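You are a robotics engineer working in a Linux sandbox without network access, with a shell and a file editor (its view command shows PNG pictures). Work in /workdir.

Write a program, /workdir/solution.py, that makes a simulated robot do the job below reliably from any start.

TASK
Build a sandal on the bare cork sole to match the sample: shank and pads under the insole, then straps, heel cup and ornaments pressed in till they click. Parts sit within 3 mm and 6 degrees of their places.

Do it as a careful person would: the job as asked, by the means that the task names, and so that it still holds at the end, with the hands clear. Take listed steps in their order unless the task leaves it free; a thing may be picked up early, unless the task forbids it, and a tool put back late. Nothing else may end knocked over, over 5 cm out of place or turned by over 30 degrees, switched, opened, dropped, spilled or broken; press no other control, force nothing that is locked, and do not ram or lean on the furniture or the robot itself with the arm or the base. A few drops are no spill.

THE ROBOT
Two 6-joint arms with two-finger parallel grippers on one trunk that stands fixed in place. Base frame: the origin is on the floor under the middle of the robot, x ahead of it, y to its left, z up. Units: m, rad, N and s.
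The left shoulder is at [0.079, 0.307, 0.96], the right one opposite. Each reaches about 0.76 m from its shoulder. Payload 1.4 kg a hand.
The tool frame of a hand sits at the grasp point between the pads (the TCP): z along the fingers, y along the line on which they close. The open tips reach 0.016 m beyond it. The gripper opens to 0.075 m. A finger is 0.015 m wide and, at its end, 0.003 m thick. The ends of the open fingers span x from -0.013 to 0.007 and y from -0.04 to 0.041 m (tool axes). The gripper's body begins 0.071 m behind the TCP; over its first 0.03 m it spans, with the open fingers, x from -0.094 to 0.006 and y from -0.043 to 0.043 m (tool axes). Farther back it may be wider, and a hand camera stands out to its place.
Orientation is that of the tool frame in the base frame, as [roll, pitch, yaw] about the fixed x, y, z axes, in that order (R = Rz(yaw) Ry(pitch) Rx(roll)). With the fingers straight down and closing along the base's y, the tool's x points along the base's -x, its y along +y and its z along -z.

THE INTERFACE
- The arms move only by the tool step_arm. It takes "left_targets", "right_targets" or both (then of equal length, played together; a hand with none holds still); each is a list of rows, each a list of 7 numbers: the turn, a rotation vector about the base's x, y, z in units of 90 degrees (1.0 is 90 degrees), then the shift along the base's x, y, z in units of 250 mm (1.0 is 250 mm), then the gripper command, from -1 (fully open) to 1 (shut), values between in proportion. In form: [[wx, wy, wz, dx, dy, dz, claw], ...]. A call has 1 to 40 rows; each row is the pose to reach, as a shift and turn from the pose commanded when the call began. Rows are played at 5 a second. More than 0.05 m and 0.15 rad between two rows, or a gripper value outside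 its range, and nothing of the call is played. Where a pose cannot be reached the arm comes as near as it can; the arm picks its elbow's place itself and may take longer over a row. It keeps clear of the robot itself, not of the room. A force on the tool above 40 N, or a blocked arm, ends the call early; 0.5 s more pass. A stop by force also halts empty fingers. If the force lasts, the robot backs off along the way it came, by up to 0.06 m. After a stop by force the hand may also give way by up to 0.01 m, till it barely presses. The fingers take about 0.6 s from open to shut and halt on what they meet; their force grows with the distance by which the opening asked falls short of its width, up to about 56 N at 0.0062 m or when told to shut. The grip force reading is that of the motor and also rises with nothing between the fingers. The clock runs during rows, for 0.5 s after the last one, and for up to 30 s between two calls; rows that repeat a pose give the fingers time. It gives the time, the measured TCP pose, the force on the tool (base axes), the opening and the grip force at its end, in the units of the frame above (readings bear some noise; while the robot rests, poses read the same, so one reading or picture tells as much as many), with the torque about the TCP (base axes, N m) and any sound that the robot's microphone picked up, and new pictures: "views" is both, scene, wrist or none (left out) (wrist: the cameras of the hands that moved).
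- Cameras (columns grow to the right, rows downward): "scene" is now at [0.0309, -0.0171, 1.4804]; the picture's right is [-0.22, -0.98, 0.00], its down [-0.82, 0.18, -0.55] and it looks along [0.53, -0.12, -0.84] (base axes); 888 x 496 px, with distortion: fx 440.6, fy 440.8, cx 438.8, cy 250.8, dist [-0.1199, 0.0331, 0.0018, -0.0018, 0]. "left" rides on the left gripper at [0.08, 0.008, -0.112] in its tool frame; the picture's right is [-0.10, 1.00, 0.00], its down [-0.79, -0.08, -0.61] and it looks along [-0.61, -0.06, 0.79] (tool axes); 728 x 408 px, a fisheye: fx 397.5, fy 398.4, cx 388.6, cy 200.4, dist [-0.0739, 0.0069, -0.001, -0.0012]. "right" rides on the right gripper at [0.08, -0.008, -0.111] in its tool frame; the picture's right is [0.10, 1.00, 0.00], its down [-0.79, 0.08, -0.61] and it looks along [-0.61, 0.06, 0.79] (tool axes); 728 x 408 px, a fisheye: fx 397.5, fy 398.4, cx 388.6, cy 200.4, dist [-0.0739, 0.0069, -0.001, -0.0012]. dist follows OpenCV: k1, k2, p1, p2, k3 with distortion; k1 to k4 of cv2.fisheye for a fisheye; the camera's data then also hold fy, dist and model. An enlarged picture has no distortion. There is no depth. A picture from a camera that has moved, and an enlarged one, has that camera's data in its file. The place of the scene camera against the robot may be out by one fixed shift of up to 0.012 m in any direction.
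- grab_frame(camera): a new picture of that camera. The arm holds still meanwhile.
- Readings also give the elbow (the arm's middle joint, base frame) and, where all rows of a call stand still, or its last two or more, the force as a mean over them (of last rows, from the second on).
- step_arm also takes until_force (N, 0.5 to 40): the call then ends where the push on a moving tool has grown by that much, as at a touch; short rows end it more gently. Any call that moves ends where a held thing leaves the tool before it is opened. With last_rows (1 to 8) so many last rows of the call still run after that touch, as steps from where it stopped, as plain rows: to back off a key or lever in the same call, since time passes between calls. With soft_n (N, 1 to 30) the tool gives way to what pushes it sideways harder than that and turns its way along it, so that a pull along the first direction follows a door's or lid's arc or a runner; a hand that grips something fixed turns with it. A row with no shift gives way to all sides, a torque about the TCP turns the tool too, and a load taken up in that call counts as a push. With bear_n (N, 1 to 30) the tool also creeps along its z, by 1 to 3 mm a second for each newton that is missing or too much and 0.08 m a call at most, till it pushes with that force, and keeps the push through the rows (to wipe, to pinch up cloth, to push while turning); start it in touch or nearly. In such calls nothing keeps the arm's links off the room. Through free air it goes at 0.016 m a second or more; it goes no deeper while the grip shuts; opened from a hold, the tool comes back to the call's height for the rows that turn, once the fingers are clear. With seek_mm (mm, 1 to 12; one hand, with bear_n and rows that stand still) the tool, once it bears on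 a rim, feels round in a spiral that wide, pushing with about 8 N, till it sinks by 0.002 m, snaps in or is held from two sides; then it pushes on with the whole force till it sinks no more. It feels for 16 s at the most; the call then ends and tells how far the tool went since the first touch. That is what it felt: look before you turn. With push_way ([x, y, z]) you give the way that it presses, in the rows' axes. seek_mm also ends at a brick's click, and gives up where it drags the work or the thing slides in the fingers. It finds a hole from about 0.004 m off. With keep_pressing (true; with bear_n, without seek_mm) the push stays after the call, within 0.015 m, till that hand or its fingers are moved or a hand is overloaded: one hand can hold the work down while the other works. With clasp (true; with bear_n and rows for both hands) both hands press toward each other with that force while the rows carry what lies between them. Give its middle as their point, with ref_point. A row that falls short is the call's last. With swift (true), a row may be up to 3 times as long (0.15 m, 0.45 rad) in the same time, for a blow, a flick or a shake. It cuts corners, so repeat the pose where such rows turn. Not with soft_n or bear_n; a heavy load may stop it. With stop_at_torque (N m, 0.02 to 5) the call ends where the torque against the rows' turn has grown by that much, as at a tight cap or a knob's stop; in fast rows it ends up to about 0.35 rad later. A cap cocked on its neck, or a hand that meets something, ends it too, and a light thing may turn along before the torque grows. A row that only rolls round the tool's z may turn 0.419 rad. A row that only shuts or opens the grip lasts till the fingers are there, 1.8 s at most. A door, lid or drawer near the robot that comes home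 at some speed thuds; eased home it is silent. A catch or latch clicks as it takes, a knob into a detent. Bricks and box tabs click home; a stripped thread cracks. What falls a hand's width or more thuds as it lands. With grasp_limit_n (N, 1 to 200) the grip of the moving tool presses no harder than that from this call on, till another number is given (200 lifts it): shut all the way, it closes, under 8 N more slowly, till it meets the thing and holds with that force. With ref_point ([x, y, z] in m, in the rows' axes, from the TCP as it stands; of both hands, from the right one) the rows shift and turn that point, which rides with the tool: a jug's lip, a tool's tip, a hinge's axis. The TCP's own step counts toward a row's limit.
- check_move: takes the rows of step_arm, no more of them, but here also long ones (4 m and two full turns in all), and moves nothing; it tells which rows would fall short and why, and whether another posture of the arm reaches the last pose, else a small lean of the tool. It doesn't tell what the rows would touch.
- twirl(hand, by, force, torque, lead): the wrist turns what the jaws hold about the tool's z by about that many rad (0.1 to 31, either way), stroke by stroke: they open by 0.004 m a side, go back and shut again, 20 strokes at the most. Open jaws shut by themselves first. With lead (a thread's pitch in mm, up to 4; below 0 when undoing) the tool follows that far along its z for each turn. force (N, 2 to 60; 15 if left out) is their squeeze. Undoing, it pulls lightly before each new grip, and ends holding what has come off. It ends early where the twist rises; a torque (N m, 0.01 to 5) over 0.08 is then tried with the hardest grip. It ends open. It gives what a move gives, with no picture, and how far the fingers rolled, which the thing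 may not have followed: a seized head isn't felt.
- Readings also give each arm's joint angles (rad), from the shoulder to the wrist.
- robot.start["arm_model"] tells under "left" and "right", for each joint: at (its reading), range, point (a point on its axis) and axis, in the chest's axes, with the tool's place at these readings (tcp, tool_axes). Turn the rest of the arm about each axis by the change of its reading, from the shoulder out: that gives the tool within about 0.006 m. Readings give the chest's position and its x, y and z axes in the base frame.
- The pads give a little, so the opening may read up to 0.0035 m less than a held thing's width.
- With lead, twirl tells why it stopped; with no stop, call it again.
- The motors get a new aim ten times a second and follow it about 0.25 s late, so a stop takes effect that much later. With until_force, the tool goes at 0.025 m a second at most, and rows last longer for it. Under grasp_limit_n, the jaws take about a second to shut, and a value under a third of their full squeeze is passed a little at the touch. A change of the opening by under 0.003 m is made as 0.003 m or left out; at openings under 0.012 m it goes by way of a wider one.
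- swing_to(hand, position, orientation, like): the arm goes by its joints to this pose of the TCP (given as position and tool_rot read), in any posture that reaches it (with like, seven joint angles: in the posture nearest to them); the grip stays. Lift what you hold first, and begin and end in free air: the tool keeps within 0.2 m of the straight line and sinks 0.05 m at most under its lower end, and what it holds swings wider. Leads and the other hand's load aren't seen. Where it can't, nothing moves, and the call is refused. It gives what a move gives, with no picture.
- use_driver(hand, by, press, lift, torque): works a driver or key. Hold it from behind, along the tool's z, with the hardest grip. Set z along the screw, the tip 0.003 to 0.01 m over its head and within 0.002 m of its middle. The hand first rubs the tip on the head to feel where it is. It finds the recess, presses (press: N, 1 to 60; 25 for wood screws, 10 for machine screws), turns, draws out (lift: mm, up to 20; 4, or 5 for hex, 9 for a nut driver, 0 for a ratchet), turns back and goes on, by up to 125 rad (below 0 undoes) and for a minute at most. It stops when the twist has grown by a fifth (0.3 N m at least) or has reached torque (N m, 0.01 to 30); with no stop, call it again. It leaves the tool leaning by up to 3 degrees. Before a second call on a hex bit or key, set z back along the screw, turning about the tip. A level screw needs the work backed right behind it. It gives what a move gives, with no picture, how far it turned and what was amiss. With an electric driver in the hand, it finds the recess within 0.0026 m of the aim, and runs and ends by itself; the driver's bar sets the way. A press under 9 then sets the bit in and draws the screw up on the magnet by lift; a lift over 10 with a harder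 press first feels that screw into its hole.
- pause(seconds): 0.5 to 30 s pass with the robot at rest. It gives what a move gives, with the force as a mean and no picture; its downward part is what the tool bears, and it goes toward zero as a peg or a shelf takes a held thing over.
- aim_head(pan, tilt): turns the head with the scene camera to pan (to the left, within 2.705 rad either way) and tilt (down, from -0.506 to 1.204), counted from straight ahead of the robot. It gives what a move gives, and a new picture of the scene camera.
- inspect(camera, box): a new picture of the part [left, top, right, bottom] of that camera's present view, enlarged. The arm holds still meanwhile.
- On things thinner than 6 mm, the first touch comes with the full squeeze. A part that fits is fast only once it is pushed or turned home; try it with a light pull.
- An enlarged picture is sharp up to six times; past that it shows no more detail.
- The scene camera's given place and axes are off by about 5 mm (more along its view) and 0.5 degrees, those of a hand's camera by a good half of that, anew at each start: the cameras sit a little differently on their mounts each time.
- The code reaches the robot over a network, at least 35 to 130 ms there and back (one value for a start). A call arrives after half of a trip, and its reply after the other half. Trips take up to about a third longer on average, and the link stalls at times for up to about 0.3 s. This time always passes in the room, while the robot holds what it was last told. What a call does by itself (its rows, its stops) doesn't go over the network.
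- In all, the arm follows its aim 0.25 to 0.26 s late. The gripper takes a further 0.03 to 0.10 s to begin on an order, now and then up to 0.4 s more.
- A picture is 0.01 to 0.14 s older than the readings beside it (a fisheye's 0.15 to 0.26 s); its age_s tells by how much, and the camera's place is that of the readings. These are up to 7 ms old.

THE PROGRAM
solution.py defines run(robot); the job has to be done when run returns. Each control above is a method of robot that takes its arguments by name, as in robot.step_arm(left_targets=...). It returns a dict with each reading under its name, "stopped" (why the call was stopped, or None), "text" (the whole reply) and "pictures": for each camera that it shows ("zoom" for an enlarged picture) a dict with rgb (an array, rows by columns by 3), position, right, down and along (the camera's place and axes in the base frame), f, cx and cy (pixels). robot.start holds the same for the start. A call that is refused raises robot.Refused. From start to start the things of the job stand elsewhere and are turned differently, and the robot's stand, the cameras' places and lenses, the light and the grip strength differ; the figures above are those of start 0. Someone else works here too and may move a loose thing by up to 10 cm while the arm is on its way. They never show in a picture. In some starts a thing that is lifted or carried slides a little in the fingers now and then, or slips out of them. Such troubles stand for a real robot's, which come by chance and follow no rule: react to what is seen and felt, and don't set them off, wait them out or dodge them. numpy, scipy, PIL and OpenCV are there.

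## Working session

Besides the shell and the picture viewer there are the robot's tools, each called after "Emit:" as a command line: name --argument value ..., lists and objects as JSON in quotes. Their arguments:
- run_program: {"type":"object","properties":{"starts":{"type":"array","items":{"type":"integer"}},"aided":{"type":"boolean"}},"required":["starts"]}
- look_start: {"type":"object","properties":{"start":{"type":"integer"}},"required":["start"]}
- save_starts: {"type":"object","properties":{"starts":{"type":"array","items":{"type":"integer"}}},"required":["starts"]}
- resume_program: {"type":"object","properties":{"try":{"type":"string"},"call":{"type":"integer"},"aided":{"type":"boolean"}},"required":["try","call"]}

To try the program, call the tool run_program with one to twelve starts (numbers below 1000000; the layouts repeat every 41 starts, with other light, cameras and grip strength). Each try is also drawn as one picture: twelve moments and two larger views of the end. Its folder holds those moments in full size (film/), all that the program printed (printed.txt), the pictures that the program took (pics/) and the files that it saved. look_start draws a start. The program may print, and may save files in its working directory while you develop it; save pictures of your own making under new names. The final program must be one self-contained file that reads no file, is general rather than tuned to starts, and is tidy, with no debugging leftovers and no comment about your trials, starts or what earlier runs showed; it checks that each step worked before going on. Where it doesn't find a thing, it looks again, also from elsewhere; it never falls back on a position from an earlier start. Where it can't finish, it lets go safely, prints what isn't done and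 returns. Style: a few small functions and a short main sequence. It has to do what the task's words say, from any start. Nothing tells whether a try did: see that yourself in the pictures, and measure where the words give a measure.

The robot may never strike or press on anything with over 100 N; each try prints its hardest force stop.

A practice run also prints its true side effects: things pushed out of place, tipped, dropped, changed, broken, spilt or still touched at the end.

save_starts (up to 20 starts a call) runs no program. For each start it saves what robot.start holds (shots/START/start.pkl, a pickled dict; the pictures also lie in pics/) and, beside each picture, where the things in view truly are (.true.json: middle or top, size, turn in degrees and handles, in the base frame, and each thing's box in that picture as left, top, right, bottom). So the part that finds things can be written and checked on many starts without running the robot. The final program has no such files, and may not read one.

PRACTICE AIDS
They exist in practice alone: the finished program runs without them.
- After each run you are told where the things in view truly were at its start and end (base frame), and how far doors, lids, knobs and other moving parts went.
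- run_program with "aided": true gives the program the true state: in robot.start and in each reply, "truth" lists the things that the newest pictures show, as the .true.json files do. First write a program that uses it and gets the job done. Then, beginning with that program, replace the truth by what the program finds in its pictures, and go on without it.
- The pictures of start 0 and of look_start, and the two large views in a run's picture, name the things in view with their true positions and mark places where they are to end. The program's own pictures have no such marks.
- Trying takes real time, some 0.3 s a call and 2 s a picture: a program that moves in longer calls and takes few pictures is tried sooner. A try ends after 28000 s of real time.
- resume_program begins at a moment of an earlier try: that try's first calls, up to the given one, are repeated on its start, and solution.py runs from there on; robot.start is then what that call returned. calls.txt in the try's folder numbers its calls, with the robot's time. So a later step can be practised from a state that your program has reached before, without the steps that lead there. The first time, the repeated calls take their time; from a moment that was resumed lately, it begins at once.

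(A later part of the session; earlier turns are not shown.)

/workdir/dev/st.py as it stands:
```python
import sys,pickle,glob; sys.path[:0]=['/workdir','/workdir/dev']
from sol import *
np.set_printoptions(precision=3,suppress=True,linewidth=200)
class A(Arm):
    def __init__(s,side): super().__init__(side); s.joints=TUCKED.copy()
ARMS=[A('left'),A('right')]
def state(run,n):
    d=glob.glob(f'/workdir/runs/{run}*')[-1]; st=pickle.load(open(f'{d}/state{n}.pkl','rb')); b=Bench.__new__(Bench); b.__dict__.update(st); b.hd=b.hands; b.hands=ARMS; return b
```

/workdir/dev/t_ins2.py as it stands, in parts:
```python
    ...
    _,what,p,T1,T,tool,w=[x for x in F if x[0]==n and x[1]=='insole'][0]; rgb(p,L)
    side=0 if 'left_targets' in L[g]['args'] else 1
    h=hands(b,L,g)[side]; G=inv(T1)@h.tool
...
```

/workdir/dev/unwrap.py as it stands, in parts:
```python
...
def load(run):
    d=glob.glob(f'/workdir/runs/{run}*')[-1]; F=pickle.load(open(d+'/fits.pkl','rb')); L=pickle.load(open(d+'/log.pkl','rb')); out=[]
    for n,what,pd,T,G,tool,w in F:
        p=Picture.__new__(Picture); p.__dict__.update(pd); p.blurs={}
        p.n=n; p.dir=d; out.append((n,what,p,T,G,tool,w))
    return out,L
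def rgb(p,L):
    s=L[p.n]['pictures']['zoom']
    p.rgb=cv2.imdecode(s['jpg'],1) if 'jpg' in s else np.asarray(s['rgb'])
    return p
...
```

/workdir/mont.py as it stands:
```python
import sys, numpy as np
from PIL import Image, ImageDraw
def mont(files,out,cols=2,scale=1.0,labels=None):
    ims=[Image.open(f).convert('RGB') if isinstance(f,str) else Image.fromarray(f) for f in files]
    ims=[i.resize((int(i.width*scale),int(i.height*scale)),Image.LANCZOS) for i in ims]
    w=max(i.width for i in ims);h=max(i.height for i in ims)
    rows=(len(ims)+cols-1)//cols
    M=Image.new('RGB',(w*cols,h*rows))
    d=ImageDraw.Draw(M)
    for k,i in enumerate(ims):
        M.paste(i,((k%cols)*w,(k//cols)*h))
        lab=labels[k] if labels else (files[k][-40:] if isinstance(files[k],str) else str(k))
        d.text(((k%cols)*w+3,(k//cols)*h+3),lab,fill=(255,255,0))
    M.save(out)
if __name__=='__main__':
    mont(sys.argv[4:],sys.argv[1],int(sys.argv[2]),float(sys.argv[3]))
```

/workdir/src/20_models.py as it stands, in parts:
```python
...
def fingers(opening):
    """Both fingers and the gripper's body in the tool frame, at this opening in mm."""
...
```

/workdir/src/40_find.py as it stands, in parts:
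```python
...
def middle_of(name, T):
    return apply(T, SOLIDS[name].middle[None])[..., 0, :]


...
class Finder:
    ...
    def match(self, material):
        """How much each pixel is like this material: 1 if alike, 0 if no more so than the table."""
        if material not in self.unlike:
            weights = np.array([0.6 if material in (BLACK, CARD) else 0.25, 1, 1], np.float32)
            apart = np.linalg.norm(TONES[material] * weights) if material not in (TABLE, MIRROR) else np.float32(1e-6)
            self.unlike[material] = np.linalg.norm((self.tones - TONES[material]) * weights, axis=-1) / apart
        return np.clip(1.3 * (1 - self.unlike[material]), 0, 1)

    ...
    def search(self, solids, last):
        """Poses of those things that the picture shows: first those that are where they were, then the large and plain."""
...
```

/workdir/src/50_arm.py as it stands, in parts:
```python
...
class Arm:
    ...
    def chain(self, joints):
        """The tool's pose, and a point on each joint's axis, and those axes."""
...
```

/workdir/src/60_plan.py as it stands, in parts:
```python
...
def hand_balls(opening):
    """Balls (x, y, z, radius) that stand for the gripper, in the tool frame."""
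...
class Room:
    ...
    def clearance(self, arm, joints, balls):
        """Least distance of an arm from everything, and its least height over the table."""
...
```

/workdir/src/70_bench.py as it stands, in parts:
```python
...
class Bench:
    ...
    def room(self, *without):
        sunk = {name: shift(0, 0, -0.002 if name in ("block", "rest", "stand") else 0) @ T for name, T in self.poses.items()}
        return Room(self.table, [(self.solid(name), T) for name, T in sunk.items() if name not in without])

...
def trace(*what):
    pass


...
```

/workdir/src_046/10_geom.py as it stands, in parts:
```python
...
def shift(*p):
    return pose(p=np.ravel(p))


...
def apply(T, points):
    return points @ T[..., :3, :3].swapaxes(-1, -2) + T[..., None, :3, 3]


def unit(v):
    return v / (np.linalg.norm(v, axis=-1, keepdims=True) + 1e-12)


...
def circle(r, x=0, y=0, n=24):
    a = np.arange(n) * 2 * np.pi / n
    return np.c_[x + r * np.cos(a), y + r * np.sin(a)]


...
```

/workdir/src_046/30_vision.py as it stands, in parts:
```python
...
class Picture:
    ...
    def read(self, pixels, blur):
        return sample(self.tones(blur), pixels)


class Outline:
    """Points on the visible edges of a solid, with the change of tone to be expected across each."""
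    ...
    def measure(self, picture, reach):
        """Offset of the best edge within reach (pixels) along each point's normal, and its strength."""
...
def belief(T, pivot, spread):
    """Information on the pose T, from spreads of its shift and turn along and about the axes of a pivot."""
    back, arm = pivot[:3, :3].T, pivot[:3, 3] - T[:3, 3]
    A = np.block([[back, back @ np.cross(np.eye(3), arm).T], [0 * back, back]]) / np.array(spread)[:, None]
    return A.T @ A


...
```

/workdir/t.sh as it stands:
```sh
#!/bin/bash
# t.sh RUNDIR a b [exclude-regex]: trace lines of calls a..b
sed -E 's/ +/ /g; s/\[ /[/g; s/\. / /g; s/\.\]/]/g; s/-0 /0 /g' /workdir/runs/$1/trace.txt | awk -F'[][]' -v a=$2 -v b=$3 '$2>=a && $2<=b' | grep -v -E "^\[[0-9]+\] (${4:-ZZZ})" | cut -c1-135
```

View /workdir/v/m.png

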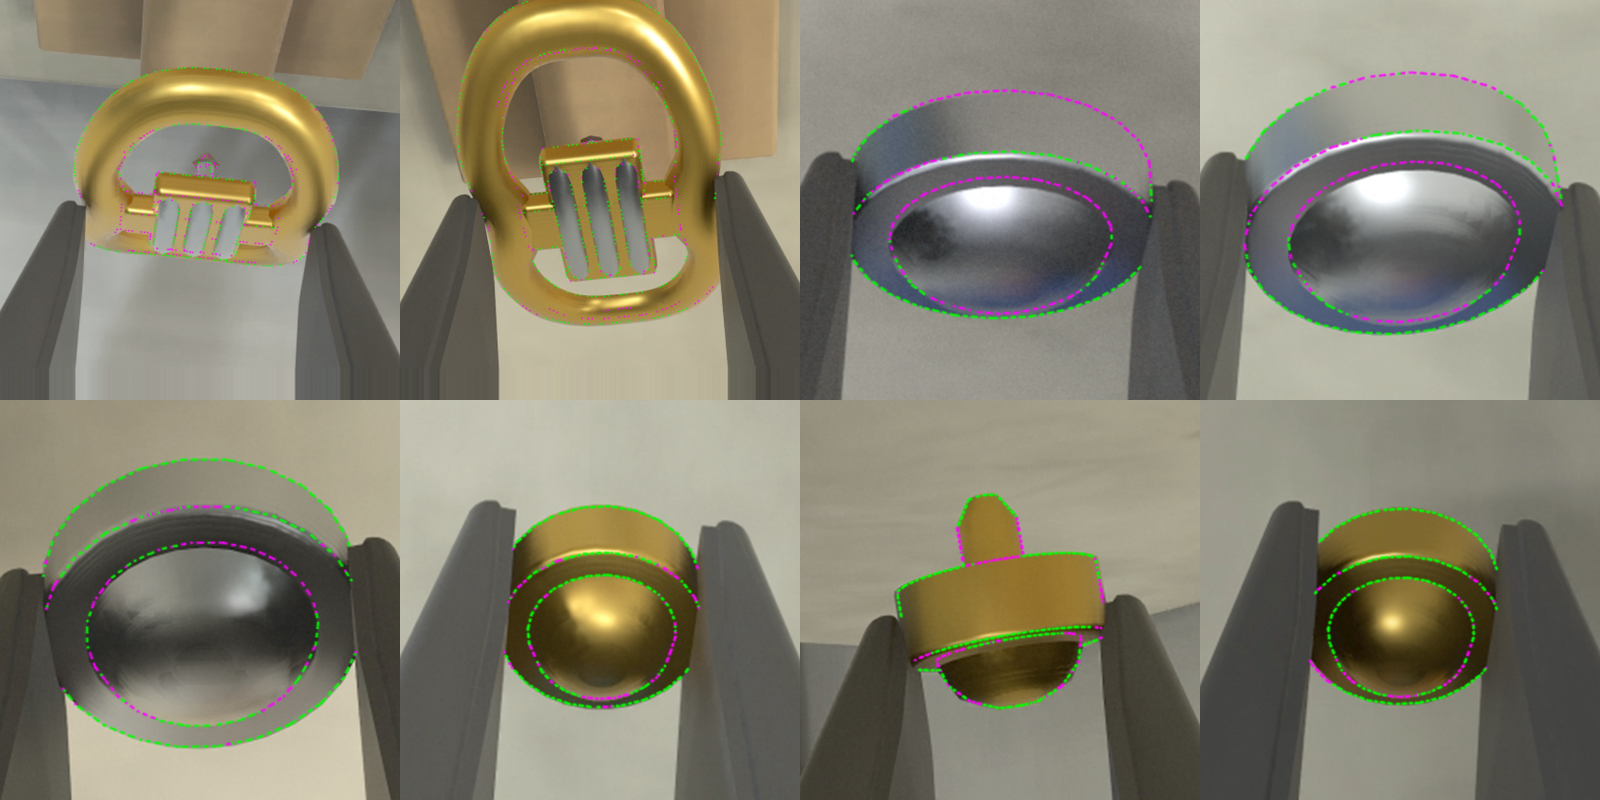

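```bash
cd /workdir && cat > dev/t_pad.py <<'E'
import sys,re,glob; sys.path[:0]=['/workdir','/workdir/dev']
from unwrap import *
np.set_printoptions(precision=1,suppress=True,linewidth=200)
for d in sorted(glob.glob('/workdir/runs/05[12]*')):
    tr=open(d+'/trace.txt').read().splitlines(); F,L=load(d.split('/')[-1])
    ev=[(int(m[1]),m[2]) for l in tr if (m:=re.match(r'\[(\d+)\] (.*)',l))]
    for name in ('heel pad','forefoot pad'):
        for g in [n for n,t in ev if t.startswith('gripped '+name)]:
            nxt=min([n for n,t in ev if n>g and t.startswith(('gripped','BUILT'))]+[9999])
            t=[(n,t) for n,t in ev if t.startswith('touch') and g<n<nxt]
            if not t: continue
            st=np.array(re.search(r'stretch \[(.*?)\]',t[0][1])[1].split(),float)*MM
            holds=[f for f in F if f[1]=='hold '+name and g<f[0]<=t[0][0]]
            last=holds[-1]; R=lambda p,X: np.linalg.norm(middle_of(name,X)-p.T[:3,3])
            felt=R(last[2],last[5]@shift(st)@inv(last[5])@last[3]); ray=unit(middle_of(name,last[3])-last[2].T[:3,3])
            n,_,p,T,G,tool,w=holds[0]; rgb(p,L)
            f=Fit([(p,[(fingers(round(w,1)),tool)])],SOLIDS[name],T,belief(T,p.T,[.005,.005,.03,.05,.05,.05]),(16,10,6,4,3,3,3),count=800)
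            print(d.split('/')[-1],name[:4],f'elev {np.degrees(np.arcsin(-ray[2])):.0f} w {w:.1f} felt {felt*1e3:.1f} kin {(R(p,G)-felt)*1e3:.1f} first {(R(p,T)-felt)*1e3:.1f} free {(R(p,f.T)-felt)*1e3:.1f} q {f.quality:.2f} last {(R(last[2],last[3])-felt)*1e3:.1f}', 'downs',sum(t.startswith('down') and g<n<nxt for n,t in ev),'strokes',sum(t.startswith('stroke 0.8') and g<n<nxt for n,t in ev))
E
python3 dev/t_pad.py | sort -k2,2 -s
```

```text
051_start5 fore elev 52 w 28.0 felt 153.1 kin -2.0 first 1.3 free 1.4 q 0.84 last 0.8 downs 1 strokes 0
051_start6 fore elev 51 w 28.3 felt 151.8 kin -2.6 first 1.4 free 1.5 q 0.87 last 0.6 downs 1 strokes 1
052_start0 fore elev 31 w 28.1 felt 155.5 kin -2.4 first 1.3 free 1.6 q 0.79 last 0.8 downs 1 strokes 2
051_start5 heel elev 40 w 33.2 felt 147.8 kin -0.6 first 2.7 free 3.1 q 0.66 last 3.0 downs 1 strokes 0
051_start6 heel elev 58 w 33.8 felt 149.1 kin 0.4 first 3.1 free 3.8 q 0.54 last 3.5 downs 1 strokes 0
052_start0 heel elev 16 w 33.9 felt 149.4 kin 0.6 first 3.7 free 3.9 q 0.80 last 4.4 downs 1 strokes 0Traceback (most recent call last):
  File "/workdir/dev/t_pad.py", line 14, in <module>
    last=holds[-1]; R=lambda p,X: np.linalg.norm(middle_of(name,X)-p.T[:3,3])
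         ~~~~~^^^^
IndexError: list index out of range
```

```bash
cd /workdir && sed -i "s/            last=holds\[-1\]; R=/            if not holds: continue\n            last=holds[-1]; R=/" dev/t_pad.py; python3 dev/t_pad.py 2>&1| sort -k2,2 -s
```

```text
051_start5 fore elev 52 w 28.0 felt 153.1 kin -2.0 first 1.3 free 1.4 q 0.84 last 0.8 downs 1 strokes 0
051_start6 fore elev 51 w 28.3 felt 151.8 kin -2.6 first 1.4 free 1.5 q 0.87 last 0.6 downs 1 strokes 1
052_start0 fore elev 31 w 28.1 felt 155.5 kin -2.4 first 1.3 free 1.6 q 0.79 last 0.8 downs 1 strokes 2
052_start10 fore elev 31 w 28.1 felt 153.8 kin -1.5 first 2.8 free 3.0 q 0.80 last 2.1 downs 1 strokes 0
052_start4 fore elev 50 w 28.3 felt 151.4 kin -1.5 first 1.5 free 1.6 q 0.84 last 0.6 downs 1 strokes 0
052_start6 fore elev 52 w 28.3 felt 151.7 kin -2.5 first 1.0 free 1.0 q 0.85 last 0.2 downs 1 strokes 2
052_start7 fore elev 50 w 28.1 felt 151.7 kin -1.7 first 2.0 free 2.2 q 0.82 last 1.1 downs 1 strokes 0
052_start8 fore elev 61 w 28.2 felt 155.3 kin -2.2 first 0.9 free 1.1 q 0.83 last 0.7 downs 1 strokes 2
052_start9 fore elev 22 w 28.3 felt 159.8 kin -2.3 first 2.2 free 2.4 q 0.76 last 1.4 downs 2 strokes 0
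051_start5 heel elev 40 w 33.2 felt 147.8 kin -0.6 first 2.7 free 3.1 q 0.66 last 3.0 downs 1 strokes 0
051_start6 heel elev 58 w 33.8 felt 149.1 kin 0.4 first 3.1 free 3.8 q 0.54 last 3.5 downs 1 strokes 0
052_start0 heel elev 16 w 33.9 felt 149.4 kin 0.6 first 3.7 free 3.9 q 0.80 last 4.4 downs 1 strokes 0
052_start10 heel elev 78 w 33.9 felt 152.7 kin -0.2 first 0.5 free 0.7 q 0.48 last -0.0 downs 1 strokes 0
052_start4 heel elev 25 w 33.8 felt 147.8 kin -0.3 first 2.4 free 2.9 q 0.65 last 3.3 downs 1 strokes 0
052_start6 heel elev 58 w 33.6 felt 150.1 kin -0.9 first 2.4 free 3.2 q 0.57 last 2.5 downs 1 strokes 0
052_start7 heel elev 26 w 33.8 felt 150.9 kin -1.4 first 2.0 free 2.9 q 0.69 last 3.6 downs 1 strokes 0
052_start8 heel elev 44 w 33.8 felt 153.8 kin -0.7 first 2.4 free 4.0 q 0.57 last 3.6 downs 2 strokes 0
052_start9 heel elev 18 w 33.3 felt 160.1 kin -2.7 first 3.3 free 3.4 q 0.71 last 3.7 downs 1 strokes 0
```

```bash
cd /workdir && cat > dev/t_pad2.py <<'E'
import sys,re,glob; sys.path[:0]=['/workdir','/workdir/dev']
from unwrap import *
C=[]
for run in ('051_start6','052_start0','052_start10','052_start4','052_start8','052_start9'):
    F,L=load(run)
    for name in ('heel pad','forefoot pad'):
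        f=[f for f in F if f[1]=='hold '+name][0]; rgb(f[2],L); C.append((name,f))
        f=[g for g in F if g[1]==name and g[0]<f[0]][-1]; rgb(f[2],L); C.append((name,f))
pickle.dump(C,open('/workdir/v/pads.pkl','wb'))
ims=[]
for name,(n,what,p,T,G,tool,w) in [C[i] for i in (0,4,8,12,2,6,1,5)]:
    o=Outline(p,SOLIDS[name],T,[(fingers(round(w,1)),tool)],300); im=(255*(p.rgb/255.)**.7).astype(np.uint8); off,pw=o.measure(p,3)
    for x,u,b in zip(o.pixels,off,pw): cv2.circle(im,tuple((x*16).astype(int)),18,(0,255,0) if abs(u)<1.5 and b>.3 else (255,0,255),-1,cv2.LINE_AA,4)
    ims.append(cv2.resize(im,(450,450),interpolation=cv2.INTER_AREA))
cv2.imwrite('/workdir/v/m.png',np.concatenate([np.concatenate(ims[:4],1),np.concatenate(ims[4:8],1)])[...,::-1])
E
python3 dev/t_pad2.py
```

```text
(no output)
```

View /workdir/v/m.png

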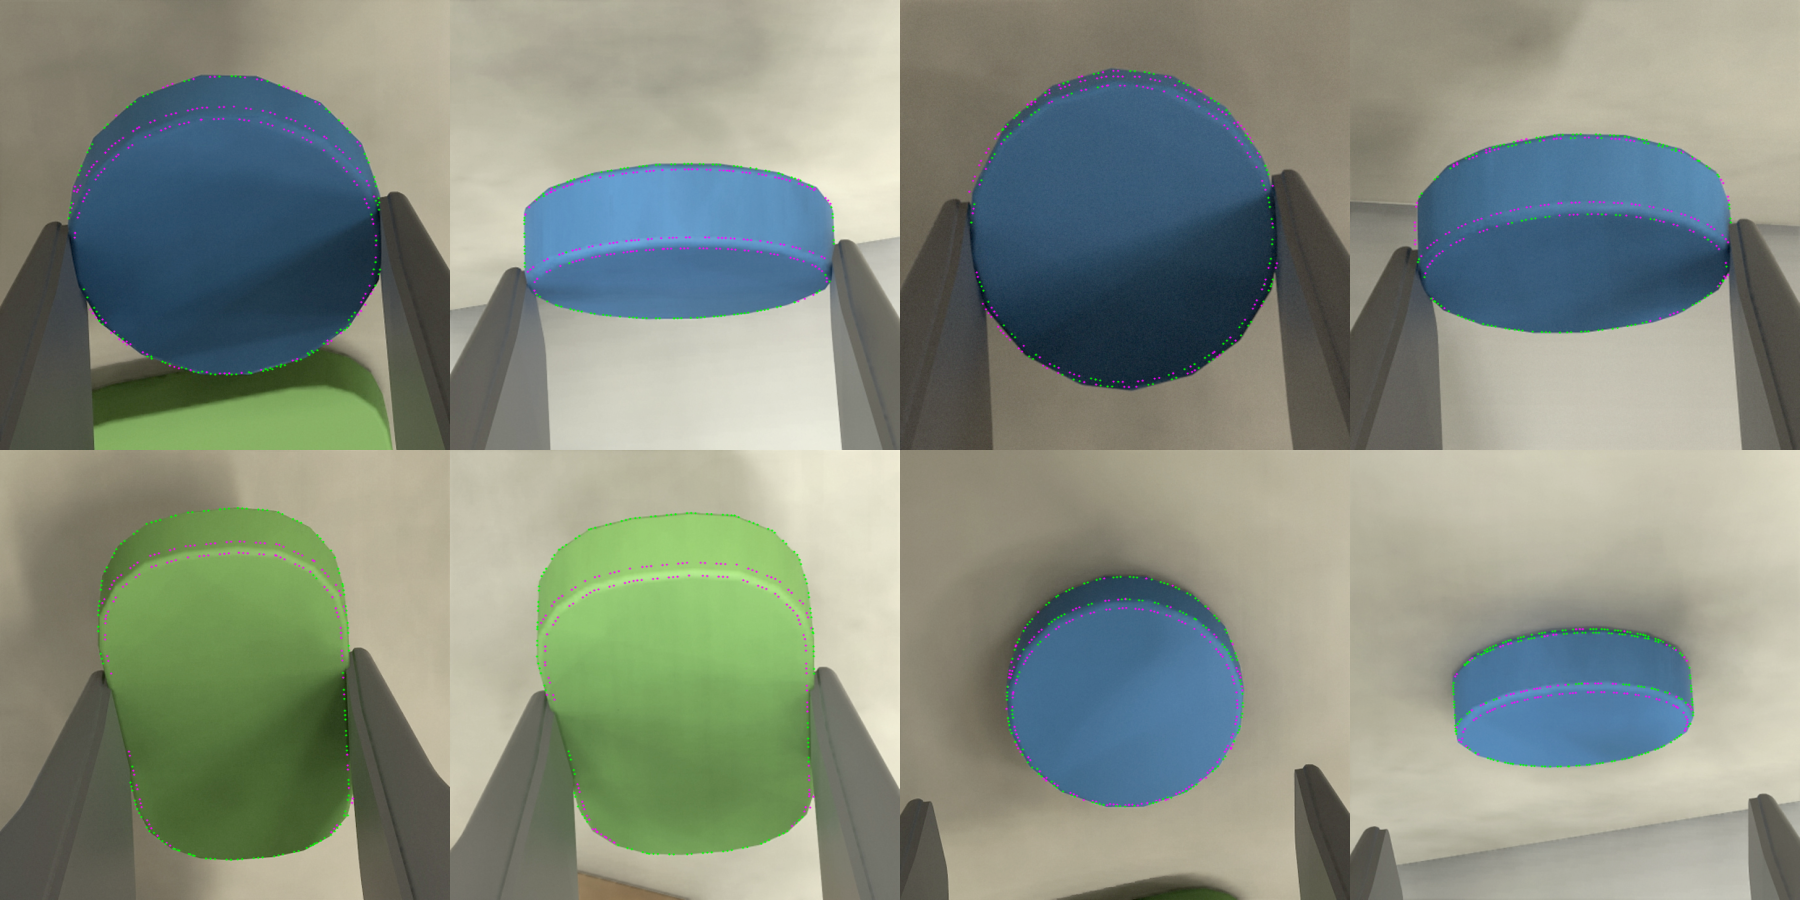

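```bash
cd /workdir && grep -h "hold heel pad" runs/05[12]*/trace.txt | awk '{print $7}' | sort | tr '\n' ' ' | cut -c1-200; echo; ./t.sh 052_start10 100 121 '(sole|sample|stand|sign|toe|wide|instep|heel cup|small|large|buckle|insole|fore)' | head -12; ./t.sh 052_start4 176 312 '(sole|sample|stand|sign|wide|instep|heel|small|large|buckle|insole|fore|at grasp|scan)' | head -60
```

```text
0.70 0.70 0.72 0.74 0.75 0.76 0.80 0.81 0.84 0.84 0.84 0.84 0.84 0.85 0.85 0.86 0.86 0.86 0.87 0.87 0.87 0.87 0.87 0.87 0.88 0.88 0.89 0.89 0.89 0.90 0.90 0.90 0.90 0.91 0.91 0.91 0.91 0.91 0.92 0.92 

[100] stroke 0.8 [1.6 1.7 -0.6]
[101] stroke 1.3 [1.8 2 -0.7]
[102] stroke 1.7 [2 2.3 -0.7]
[103] stroke 2.1 [2.1 2.6 -0.7]
[107] part shank l q 0.93 n 275 [0.3 0.5 0 -0.5 -2.2 -0.1]
[107] unseated 1.036540405241532
[107] BUILT shank TRUE [0.7 -2.2 2.9] yaw 0.0 tilt 4
[107] CHECKPOINT shank t 213.4 wall 251
[110] heel pad l q 0.94 n 500 [-2.6 1.1 -3.1 0 0 2.3]
[112] heel pad l q 0.92 n 500 [0 0.1 1 0.3 0.1 3.9]
[114] heel pad l q 0.92 n 500 [0.7 1.6 -3.7 0.2 -0.1 -1.2]
[116] heel pad l q 0.92 n 500 [0.5 -0.2 0.1 0 0 -1.4]
[177] hold insole l q 0.91 n 613 [0 -0.2 -0.2 0.1 0.1 0 ]
[177] aim [-0.8 2.1 -5 0.1 0.4 0.1] miss 1.7 tilt 0.5 TRUE [1 -3 9] yaw 0.0 tilt 0
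[179] hold insole l q 0.92 n 620 [0 -0.3 0.2 -0.1 -0.2 0 ]
[179] aim [-2.3 1.1 -4.5 -0.1 0.8 -0.1] miss 1.0 tilt 0.5 TRUE [2 -2 9] yaw 0.0 tilt 0
[181] hold insole l q 0.93 n 613 [0 0.4 -0.2 0.1 0.4 0.1]
[181] aim [-0.3 -0.2 -4.2 -0.5 0.1 0 ] miss 1.6 tilt 0.5 TRUE [0 -1 9] yaw 0.0 tilt 0
[183] hold insole l q 0.94 n 621 [0 -0.4 0.2 -0.1 -0.2 0 ]
[183] aim [-1.7 1.2 -4 -0.1 0.6 0 ] miss 0.6 tilt 0.5 TRUE [2 -2 8] yaw 0.0 tilt 0
[185] down [-0.1 -0.4 -0.4 0.4 -0.3 0 ] TRUE [0 -1 4] yaw 0.0 tilt 1
[189] part insole l q 0.97 n 473 [0 0.3 0.9 0 -0.3 -0.1]
[189] unseated 0.38364875851728697
[189] BUILT insole TRUE [0 -1 -0.1] yaw 0.0 tilt 0
[189] CHECKPOINT insole t 376.6 wall 450
[194] toe strap r q 0.95 n 437 [5.2 -1.4 -3.6 -0.5 -0.5 -0.9]
[196] toe strap r q 0.00 n 384 [6.5 -4.2 0.2 0 0 0.4]
[196] TROUBLE the toe strap is not where it was
[205] toe strap r q 0.91 n 410 [-4.8 1.9 -3.8 -0.2 -0.2 -0.5]
[207] toe strap r q 0.83 n 335 [0.9 0.5 0.8 0.2 0.8 0 ]
[211] gripped toe strap 3.8 5.638634154249804 30.8
[213] hold toe strap r q 0.78 n 441 [1.7 -1.7 -0.1 0.7 -0.2 3.4]
[215] hold toe strap r q 0.79 n 448 [0 0.1 -0.3 0.2 0.1 0.1]
[216] put down [0.2 0.3 -1.7 4.3 -5.7 2.6]
[224] toe strap l q 0.96 n 386 [1.6 -8.1 7.2 -0.9 0.4 -1 ]
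[226] toe strap l q 0.92 n 389 [-2 0.8 2.7 -0.6 -0.4 1.4]
[228] toe strap l q 0.99 n 390 [-1.1 0.9 -1.6 0.3 0.2 0.2]
[233] gripped toe strap 6.199999999999999 6.127941109884468 37.2
[235] hold toe strap l q 0.90 n 604 [-0.7 1.5 1.3 -6.7 1.1 0.2]
[237] hold toe strap l q 0.97 n 604 [-0.1 -0.5 -0.5 0.2 0.5 -0.3]
[238] put down [1.5 -5.3 8.7 -21.7 -5.8 -3.4]
[243] toe strap l q 0.95 n 391 [1.4 -2.2 7.2 -0.6 0.4 -0.4]
[245] toe strap l q 0.99 n 383 [-2.3 1.8 1.6 -0.6 -0.3 0.9]
[247] toe strap l q 0.98 n 387 [-0.3 0 -0.3 0.1 0.1 -0.2]
[249] toe strap l q 0.98 n 384 [0.5 0.1 0.2 0 0 0.3]
[252] gripped toe strap 3.8 5.554923134105369 30.4
[254] hold toe strap l q 0.93 n 608 [-0.2 -1.5 0.2 -0.2 0.3 -2.8]
[257] hold toe strap l q 0.96 n 609 [-0.1 0.6 -0.3 0.5 0.2 0.5]
[258] put down [-0.7 -0.9 0.5 2.4 3 3.7]
[264] toe strap l q 0.15 n 276 [5.4 16.3 -0.8 0.1 0.1 0.2]
[264] TROUBLE the toe strap is not where it was
[268] toe strap l q 0.99 n 336 [-0.9 -2.8 -0.7 0 0.1 1.8]
[270] toe strap l q 0.97 n 291 [0 0.4 0.6 0.2 0.4 -2.5]
[272] gripped toe strap 3.5999999999999996 5.585688252427605 31.1
[274] hold toe strap l q 0.95 n 604 [0.4 -2.8 -0.8 0.1 -0.9 6.5]
[277] hold toe strap l q 0.97 n 603 [0.2 0.3 0 0 -0.1 -0.4]
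[278] put down [1.5 -0.1 -0.3 8.4 -4.9 -2.8]
[283] toe strap l q 0.99 n 337 [0.7 1.3 -0.3 0.2 0.6 0.3]
[285] toe strap l q 0.93 n 354 [-0.4 -1.2 1.1 0.2 0.6 -0.2]
[287] gripped toe strap 17.5 17.9000009999801 29.6
[289] hold toe strap l q 0.90 n 603 [-0.3 -1.7 -0.6 -3 0.4 -0.1]
[291] hold toe strap l q 0.92 n 604 [0.2 0 0 -0.1 -0.3 0 ]
[291] aim [-1.9 -3 -13.8 0.2 -0.1 0.1] miss 6.3 tilt 1.3 TRUE [3.1 2.2 14.3] yaw 0.0 tilt 0
[293] hold toe strap l q 0.94 n 613 [0 0 0 0 0.1 0 ]
[293] aim [-4 2 -5.2 0.6 0.6 0 ] miss 2.5 tilt 0.5 TRUE [4.1 -1.8 4.3] yaw 0.0 tilt 1
[295] hold toe strap l q 0.94 n 613 [-0.1 0 0 0 0.1 0 ]
[295] aim [-2.2 1.8 -4.2 0.5 0.1 0 ] miss 1.3 tilt 0.5 TRUE [2.1 -1.8 3.3] yaw 0.0 tilt 1
[297] hold toe strap l q 0.95 n 611 [-0.1 0 0 0 0.2 0 ]
[297] aim [0.2 -0.2 -3.1 0.1 -0.5 0 ] miss 1.6 tilt 0.6 TRUE [0.1 0.2 2.3] yaw 0.0 tilt 0
[299] hold toe strap l q 0.93 n 614 [0.1 0 0.1 0 -0.2 0 ]
[299] aim [0.4 -0.3 -0.1 0.1 -0.2 0 ] miss 0.5 tilt 0.2 TRUE [-0.9 0.2 -1.7] yaw 0.0 tilt 0
[301] hold toe strap l q 0.90 n 614 [0 0 0 0 0 0]
```

```bash
cd /workdir && ./t.sh 052_start4 301 311 'hold|sole' | head; ./t.sh 052_start4 420 500 '(sole|sample|stand|sign|wide|toe|heel|small|large|buckle|insole|fore|at grasp|scan)' | head -30; ./t.sh 052_start10 116 121 | head -5; ls runs/052_start4/f0{196,264,43,44,46}*instep* runs/052_start4/f0{196,264}*toe* 2>/dev/null| head -30 > /tmp/l; python3 mont.py v/m.png 4 0.55 $(grep -E 'hold|toe' /tmp/l | head -4) runs/052_start4/f042[0-9]_instep*
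```

```text
[301] aim [1.4 0 0.4 -0.1 -0.1 -0.1] miss 1.3 tilt 0.3 TRUE [-0.9 -0.8 -0.7] yaw 0.0 tilt 1
[303] aim [0.1 2.1 -4.2 0.5 0.2 0.3] miss 2.1 tilt 0.1 TRUE [0.1 -1.8 3.3] yaw 0.0 tilt 1
[305] aim [0.6 -0.3 -2.7 0.1 0.5 -0.1] miss 1.8 tilt 0.5 TRUE [0.1 0.2 2.3] yaw 0.0 tilt 1
[307] aim [0.4 -0.2 -1.1 0.1 0.6 0 ] miss 0.9 tilt 0.7 TRUE [0.1 0.2 0.3] yaw 0.0 tilt 1
[309] aim [2.3 -0.8 -3.2 0.1 -0.2 0.1] miss 3.8 tilt 0.2 TRUE [-1.9 0.2 3.3] yaw 0.0 tilt 1
[310] TROUBLE the toe strap cannot be lined up
[420] instep strap r q 0.90 n 362 [1 1.4 -3.6 -0.6 -0.3 -0.9]
[422] instep strap r q 0.84 n 406 [-0.1 -1.9 0.8 0.1 0.1 0.1]
[427] gripped instep strap 2.5999999999999996 3.621936233440849 31.0
[429] hold instep strap r q 0.44 n 602 [1.5 4.1 1.3 0.1 -2 -1.5]
[433] TROUBLE the instep strap is not held as it should be
[437] instep strap r q 0.82 n 346 [-0.8 1.3 -3.7 -0.6 -0.2 -1.1]
[439] instep strap r q 0.86 n 408 [-0.5 0.3 0.8 0 0.1 0.4]
[442] gripped instep strap 2.5999999999999996 3.621936233440849 31.2
[444] hold instep strap r q 0.40 n 605 [2.7 4.3 2.1 -0.1 -2.4 -1.3]
[448] TROUBLE the instep strap is not held as it should be
[453] instep strap r q 0.83 n 336 [-0.6 -0.3 -2.4 -0.5 -0.2 -1 ]
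[455] instep strap r q 0.64 n 342 [1.2 1.7 0.5 0.9 -0.5 -1.2]
[457] gripped instep strap 2.7 3.843987195326748 30.6
[459] hold instep strap r q 0.46 n 580 [-1.7 -1.2 0.6 -0.9 0.3 1.5]
[463] TROUBLE the instep strap is not held as it should be
[469] instep strap r q 0.83 n 340 [-2.1 1.1 -2.9 -0.4 -0.1 -0.6]
[471] instep strap r q 0.80 n 343 [-0.7 0.2 1 0 0.1 0.3]
[476] gripped instep strap 2.7 3.8327113034547637 31.2
[478] hold instep strap r q 0.44 n 574 [-0.1 1 0.6 0.1 -0.1 0.5]
[482] TROUBLE the instep strap is not held as it should be
[488] instep strap r q 0.82 n 357 [-1.7 1.4 -2.7 -0.4 -0.1 -0.7]
[490] instep strap r q 0.63 n 344 [1.3 0.6 0.3 0.8 -0.5 -1.2]
[495] gripped instep strap 2.7 3.843987195326748 30.7
[497] hold instep strap r q 0.63 n 570 [0.5 -1.5 0.9 -1.2 0.2 -1.5]
[500] hold instep strap r q 0.67 n 577 [-0.7 -0.3 0 -0.2 0.5 0.2]
[116] heel pad l q 0.92 n 500 [0.5 -0.2 0.1 0 0 -1.4]
[118] heel pad l q 0.92 n 500 [-1.9 -3 3.2 0.1 0 1.9]
[120] heel pad l q 0.92 n 498 [0.9 1.3 -2.4 0.1 -0.1 -0.6]
[120] TROUBLE the hand does not get to the heel pad
```

View /workdir/v/m.png

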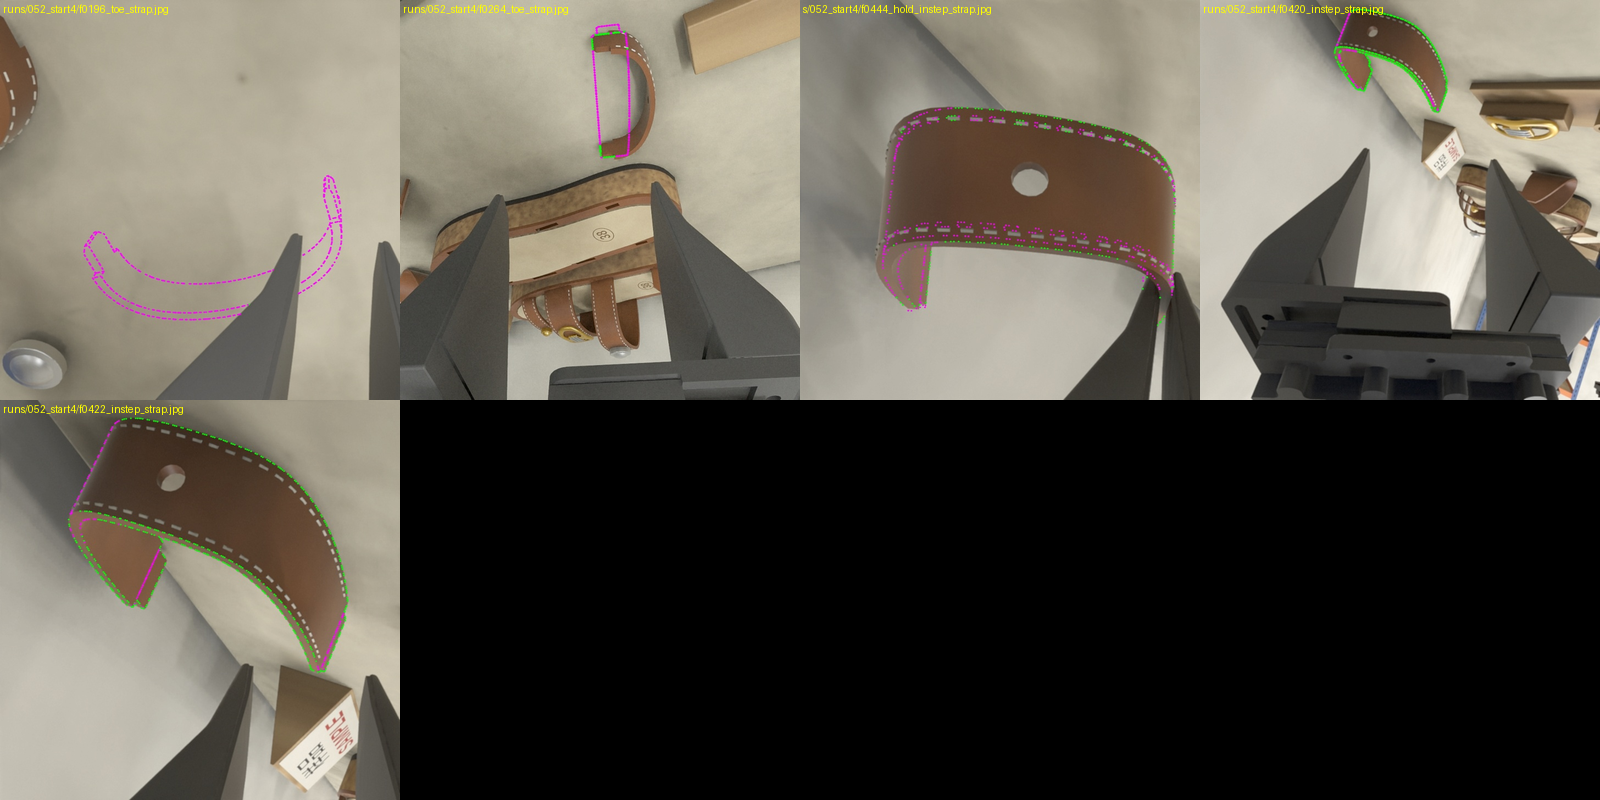

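```bash
cd /workdir && cat > /tmp/a.py <<'E'
import sys; sys.path[:0]=['/workdir/dev']
from unwrap import *
F,L=load('052_start10')
np.set_printoptions(precision=3,suppress=True,linewidth=200)
for n,what,p,T,G,tool,w in F:
    if what=='heel pad' and 108<n<135: print(n,T[:3,3],tool[:3,3],tool[:3,2],L[n-1]['left_joint angles'])
import re,glob,collections
for d in sorted(glob.glob('/workdir/runs/05[12]*')):
    c=0; out=[]
    for l in open(d+'/trace.txt'):
        if '] aim' in l: c+=1
        if '] down' in l: out.append(c); c=0
        if 'BUILT' in l: out.append('|')
    print(d[-10:],*out)
E
python3 /tmp/a.py
```

```text
110 [0.572 0.164 0.737] [0.563 0.196 0.844] [ 0.085 -0.332 -0.939] [0.016, 0.916, 0.0, 1.141, 0.977, 1.169, 1.847]
112 [0.572 0.164 0.738] [0.568 0.179 0.793] [ 0.099 -0.33  -0.939] [0.054, 0.99, 0.0, 1.218, 0.799, 1.176, 1.929]
114 [0.573 0.165 0.734] [0.558 0.178 0.833] [ 0.005 -0.338 -0.941] [0.047, 1.026, 0.0, 0.974, 1.107, 1.162, 1.714]
116 [0.573 0.165 0.734] [0.556 0.184 0.819] [-0.014 -0.408 -0.913] [0.014, 1.068, 0.0, 0.984, 1.087, 1.086, 1.663]
118 [0.571 0.162 0.737] [0.573 0.183 0.789] [ 0.119 -0.316 -0.941] [0.049, 0.995, 0.0, 1.22, 0.773, 1.192, 1.948]
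120 [0.572 0.164 0.735] [0.556 0.18  0.819] [-0.005 -0.327 -0.945] [0.047, 1.047, 0.0, 0.988, 1.084, 1.173, 1.705]
126 [0.572 0.165 0.736] [0.565 0.195 0.843] [ 0.076 -0.332 -0.94 ] [0.019, 0.934, 0.0, 1.11, 0.998, 1.169, 1.84]
128 [0.572 0.164 0.737] [0.568 0.177 0.791] [ 0.063 -0.248 -0.967] [0.08, 1.028, 0.0, 1.117, 0.901, 1.262, 1.904]
051_start4 5 4 4 |
051_start5 2 6 | 3 | 2 | 5 4 4 3 | 3 | 6 6 5 4 16 5 1 2 | 5 | 4 | 6 1 | 3 1 2 2 | 2 |
051_start6 3 | 4 | 5 | 6 3 2 4 | 3 | 6 |
051_start7
052_start0 4 | 2 | 3 | 6
052_start1 3 3 | 4 | 2 | 6 3 | 7 4 2 | 3 | 7 | 6 2 | 2 |
52_start10 4 | 5 | 2 | 7 |
052_start4 4 4 | 3 | 3 | 5 | 19 | 3 | 2 | 4 | 5 3 5 4 4
052_start6 3 | 2 | 3 | 4 | 4 | 2 | 2 4 | 4 | 2 1 2 3 3 1 4 2 3 | 6 | 3 2 3 2 2 1 2 4 3 4 3 3 2 |
052_start7 2 | 2 | 4 | 4 2 |
052_start8 2 | 3 3 | 2 | 6 | 5 | 5 | 5 | 5 | 4 |
052_start9 3 2 4 | 2 | 3 2 |
```

```bash
cd /workdir && cat dev/logrig.py | head -30; cat > /tmp/a.py <<'E'
import sys; sys.path[:0]=['/workdir/dev']
from unwrap import *
F,L=load('052_start10')
np.set_printoptions(precision=3,suppress=True,linewidth=200)
print(L[113].keys())
for n in (111,113,115):
    e=L[n]; a=e.get('args',{})
    r=np.array(a.get('left_targets',[]))
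    print(n,len(r),e.get('stopped'),e['text'][:230].replace('\n',' | ') if 'text' in e else ''); print((r[:,3:6]*250).round(0).tolist())
E
python3 /tmp/a.py
```

```text
import sys,time,pickle; sys.path[:0]=['/workdir','/workdir/dev']
import numpy as np
np.set_printoptions(precision=2,suppress=True,linewidth=200)
class Logged:
    """wraps robot; keeps every call"""
    def __init__(s,robot):
        s._r=robot; s.start=robot.start; s.Refused=robot.Refused; s.log=[dict(robot.start,n=0,call='start',args={})]; s.notes=[]
    def __getattr__(s,name):
        def f(**k):
            t=time.time(); r=getattr(s._r,name)(**k)
            e={kk:v for kk,v in r.items() if kk!='arm_model'}; e.update(call=name,args=k,n=len(s.log),wall=time.time()-t); s.log.append(e); return r
        return f
    def save(s):
        import cv2
        for e in s.log:
            if e.get('pictures'): e['pictures']={k:dict(v,rgb=None,jpg=cv2.imencode('.jpg',np.asarray(v['rgb']),[1,97,cv2.IMWRITE_JPEG_SAMPLING_FACTOR,cv2.IMWRITE_JPEG_SAMPLING_FACTOR_444])[1]) for k,v in e['pictures'].items()}
        pickle.dump(s.log,open('log.pkl','wb'))
dict_keys(['stopped', 'text', 'time_s', 'left_position', 'left_tool_rot', 'left_ft_force', 'left_moment', 'left_width', 'left_finger_force', 'left_joint angles', 'left_elbow', 'right_position', 'right_tool_rot', 'right_ft_force', 'right_moment', 'right_width', 'right_finger_force', 'right_joint angles', 'right_elbow', "left joints allow a turn about the tool's z of", 'the left forearm leant on something, up to 29 N', 'chest position', 'chest axes', 'head pan, tilt', 'truth', 'pictures', 'call', 'args', 'n', 'wall'])
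111 5 None time_s: 225.4 | left_position: [0.5708, 0.1707, 0.7998] | left_tool_rot: [3.133, -0.415, -1.291] | left_ft_force: [0.4, -0.1, -0.1] | left_moment: [0.01, 0.0, -0.02] | left_width: 0.046 | left_finger_force: 0.0 | left_joint angles: [0.054, 0.99
[[0.0, -10.0, -33.0], [-2.0, -20.0, -65.0], [-2.0, -20.0, -65.0], [-2.0, -20.0, -65.0], [2.0, -17.0, -54.0]]
113 7 None time_s: 228.5 | left_position: [0.5613, 0.1702, 0.8399] | left_tool_rot: [3.117, -0.408, -1.478] | left_ft_force: [-7.7, -0.2, 2.6] | left_moment: [0.0, 0.3, 0.03] | left_width: 0.046 | left_finger_force: 0.0 | left_joint angles: [0.047, 1.026,
[[0.0, -0.0, 30.0], [-1.0, -0.0, 60.0], [1.0, 1.0, 27.0], [1.0, 4.0, -7.0], [1.0, 4.0, -7.0], [1.0, 4.0, -7.0], [3.0, 1.0, 0.0]]
115 13 None time_s: 232.7 | left_position: [0.5592, 0.1768, 0.8263] | left_tool_rot: [3.094, -0.484, -1.48] | left_ft_force: [-10.2, -0.6, 3.5] | left_moment: [0.02, 0.36, -0.01] | left_width: 0.046 | left_finger_force: 0.0 | left_joint angles: [0.014, 1.0
[[-9.0, 2.0, 31.0], [-20.0, 5.0, 61.0], [-34.0, 7.0, 90.0], [-50.0, 10.0, 117.0], [-68.0, 13.0, 142.0], [-48.0, 20.0, 113.0], [-31.0, 17.0, 84.0], [-17.0, 13.0, 52.0], [-6.0, 10.0, 18.0], [2.0, 6.0, -16.0], [2.0, 6.0, -16.0], [2.0, 6.0, -16.0], [2.0, 7.0, -11.0]]
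```

```bash
cd /workdir && cat > dev/lean.py <<'E'
import sys,glob,pickle
std=set("stopped text time_s truth pictures call args n wall heard".split())
for d in sorted(sum((glob.glob(f'/workdir/runs/{p}*') for p in sys.argv[1:]),[])):
    try: L=pickle.load(open(d+'/log.pkl','rb'))
    except Exception: continue
    out=[]
    for e in L[1:]:
        for k in e:
            if k in std or k.startswith(('left_','right_','chest','head pan')) or 'joints allow' in k: continue
            out.append(f"{e['n']}: {k}: {str(e[k])[:70]}")
        if e.get('stopped'): out.append(f"{e['n']}: STOP {e['stopped'][:60]}")
        if e.get('heard') and e['heard']!='snap': out.append(f"{e['n']}: HEARD {e['heard']}")
    print('==',d.split('/')[-1],len(out)); [print('  ',o) for o in out[:7]]
E
python3 dev/lean.py 051 052 | cut -c1-190; cat > /tmp/a.py <<'E'
import sys; sys.path[:0]=['/workdir/dev']
from st import *
import glob
print(glob.glob('/workdir/runs/052_start10/state*'))
b=state('052_start10',107); print(b.table, b.hd[0]['offsets'], b.correction[:3,3])
a=ARMS[0]
for j in ([-0.047,1.026,0.974,1.107,1.162-np.pi/2,-1.714],[-0.054,0.99,1.218,0.799,1.176-np.pi/2,-1.929]):
    j=np.array(j)+b.hd[0]['offsets']; T,p,ax=a.chain(j); print(p,ax[4]); print(b.room().clearance(a,j[None],hand_balls(46)), apply(T,hand_balls(46)[-4:,:3]))
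print({n:T[:3,3] for n,T in b.poses.items() if n in('sign','sample','sole')})
E
python3 /tmp/a.py
```

```text
== 051_start4 71
   7: 2.73 times; it has an f, cx and cy of its own: 
   8: 3.01 times; it has an f, cx and cy of its own: 
   9: 2.78 times; it has an f, cx and cy of its own: 
   10: 3.20 times; it has an f, cx and cy of its own: 
   11: 3.53 times; it has an f, cx and cy of its own: 
   12: 3.25 times; it has an f, cx and cy of its own: 
   13: 3.61 times; it has an f, cx and cy of its own: 
== 051_start5 279
   7: 3.09 times; it has an f, cx and cy of its own: 
   8: 3.42 times; it has an f, cx and cy of its own: 
   9: 3.15 times; it has an f, cx and cy of its own: 
   10: 3.65 times; it has an f, cx and cy of its own: 
   11: 4.00 times; it has an f, cx and cy of its own: 
   12: 3.70 times; it has an f, cx and cy of its own: 
   13: 4.09 times; it has an f, cx and cy of its own: 
== 051_start6 121
   6: 2.51 times; it has an f, cx and cy of its own: 
   7: 2.78 times; it has an f, cx and cy of its own: 
   8: 2.56 times; it has an f, cx and cy of its own: 
   9: 2.95 times; it has an f, cx and cy of its own: 
   10: 3.24 times; it has an f, cx and cy of its own: 
   11: 3.00 times; it has an f, cx and cy of its own: 
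   12: 3.32 times; it has an f, cx and cy of its own: 
== 051_start7 77
   7: 2.97 times; it has an f, cx and cy of its own: 
   8: 3.28 times; it has an f, cx and cy of its own: 
   9: 3.03 times; it has an f, cx and cy of its own: 
   10: 3.48 times; it has an f, cx and cy of its own: 
   11: 3.82 times; it has an f, cx and cy of its own: 
   12: 3.56 times; it has an f, cx and cy of its own: 
   13: 3.93 times; it has an f, cx and cy of its own: 
== 052_start0 111
   6: 2.55 times; it has an f, cx and cy of its own: 
   7: 2.82 times; it has an f, cx and cy of its own: 
   8: 2.60 times; it has an f, cx and cy of its own: 
   9: 3.00 times; it has an f, cx and cy of its own: 
   10: 3.30 times; it has an f, cx and cy of its own: 
   11: 3.05 times; it has an f, cx and cy of its own: 
   12: 3.38 times; it has an f, cx and cy of its own: 
== 052_start1 219
   6: 2.64 times; it has an f, cx and cy of its own: 
   7: 2.92 times; it has an f, cx and cy of its own: 
   8: 2.68 times; it has an f, cx and cy of its own: 
   9: 3.10 times; it has an f, cx and cy of its own: 
   10: 3.41 times; it has an f, cx and cy of its own: 
   11: 3.15 times; it has an f, cx and cy of its own: 
   12: 3.50 times; it has an f, cx and cy of its own: 
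== 052_start10 288
   8: 3.24 times; it has an f, cx and cy of its own: 
   9: 3.58 times; it has an f, cx and cy of its own: 
   10: 3.30 times; it has an f, cx and cy of its own: 
   11: 3.80 times; it has an f, cx and cy of its own: 
   12: 4.17 times; it has an f, cx and cy of its own: 
   13: 3.86 times; it has an f, cx and cy of its own: 
   14: 4.29 times; it has an f, cx and cy of its own: 
== 052_start4 239
   7: 2.73 times; it has an f, cx and cy of its own: 
   8: 3.01 times; it has an f, cx and cy of its own: 
   9: 2.78 times; it has an f, cx and cy of its own: 
   10: 3.20 times; it has an f, cx and cy of its own: 
   11: 3.53 times; it has an f, cx and cy of its own: 
   12: 3.25 times; it has an f, cx and cy of its own: 
   13: 3.61 times; it has an f, cx and cy of its own: 
== 052_start6 248
   6: 2.51 times; it has an f, cx and cy of its own: 
   7: 2.78 times; it has an f, cx and cy of its own: 
   8: 2.56 times; it has an f, cx and cy of its own: 
   9: 2.96 times; it has an f, cx and cy of its own: 
   10: 3.24 times; it has an f, cx and cy of its own: 
   11: 3.00 times; it has an f, cx and cy of its own: 
   12: 3.32 times; it has an f, cx and cy of its own: 
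== 052_start7 123
   7: 2.96 times; it has an f, cx and cy of its own: 
   8: 3.28 times; it has an f, cx and cy of its own: 
   9: 3.03 times; it has an f, cx and cy of its own: 
   10: 3.48 times; it has an f, cx and cy of its own: 
   11: 3.82 times; it has an f, cx and cy of its own: 
   12: 3.54 times; it has an f, cx and cy of its own: 
   13: 3.93 times; it has an f, cx and cy of its own: 
== 052_start8 212
   7: 3.25 times; it has an f, cx and cy of its own: 
   8: 3.61 times; it has an f, cx and cy of its own: 
   9: 3.33 times; it has an f, cx and cy of its own: 
   10: 3.82 times; it has an f, cx and cy of its own: 
   11: 4.21 times; it has an f, cx and cy of its own: 
   12: 3.88 times; it has an f, cx and cy of its own: 
   13: 4.31 times; it has an f, cx and cy of its own: 
== 052_start9 105
   7: 2.97 times; it has an f, cx and cy of its own: 
   8: 3.29 times; it has an f, cx and cy of its own: 
   9: 3.03 times; it has an f, cx and cy of its own: 
   10: 3.50 times; it has an f, cx and cy of its own: 
   11: 3.84 times; it has an f, cx and cy of its own: 
   12: 3.55 times; it has an f, cx and cy of its own: 
   13: 3.93 times; it has an f, cx and cy of its own: 
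['/workdir/runs/052_start10/state158.pkl', '/workdir/runs/052_start10/state48.pkl', '/workdir/runs/052_start10/state184.pkl', '/workdir/runs/052_start10/state224.pkl', '/workdir/runs/052_start10/state107.pkl']
[[ 0.225 -0.685]
 [ 0.645  0.515]] [-0.002 -0.01   0.02   0.     0.065 -0.015] [-0.023  0.011  0.   ]
[[0.06  0.3   0.96 ]
 [0.08  0.299 0.96 ]
 [0.304 0.288 1.099]
 [0.551 0.276 1.049]
 [0.553 0.276 0.975]
 [0.553 0.276 0.975]] [ 0.999 -0.049  0.024]
(array([0.013]), array([0.074])) [[0.567 0.138 0.97 ]
 [0.562 0.175 0.957]
 [0.553 0.259 0.927]
 [0.553 0.272 0.965]]
[[0.06  0.3   0.96 ]
 [0.08  0.299 0.96 ]
 [0.299 0.287 1.107]
 [0.53  0.274 1.007]
 [0.539 0.273 0.934]
 [0.539 0.273 0.934]] [ 0.991 -0.055  0.124]
(array([0.026]), array([0.034])) [[0.58  0.14  0.93 ]
 [0.569 0.176 0.916]
 [0.544 0.256 0.886]
 [0.54  0.269 0.923]]
{'sole': array([ 0.363, -0.07 ,  0.741]), 'sample': array([ 0.569, -0.068,  0.74 ]), 'sign': array([ 0.59 , -0.302,  0.74 ])}
```

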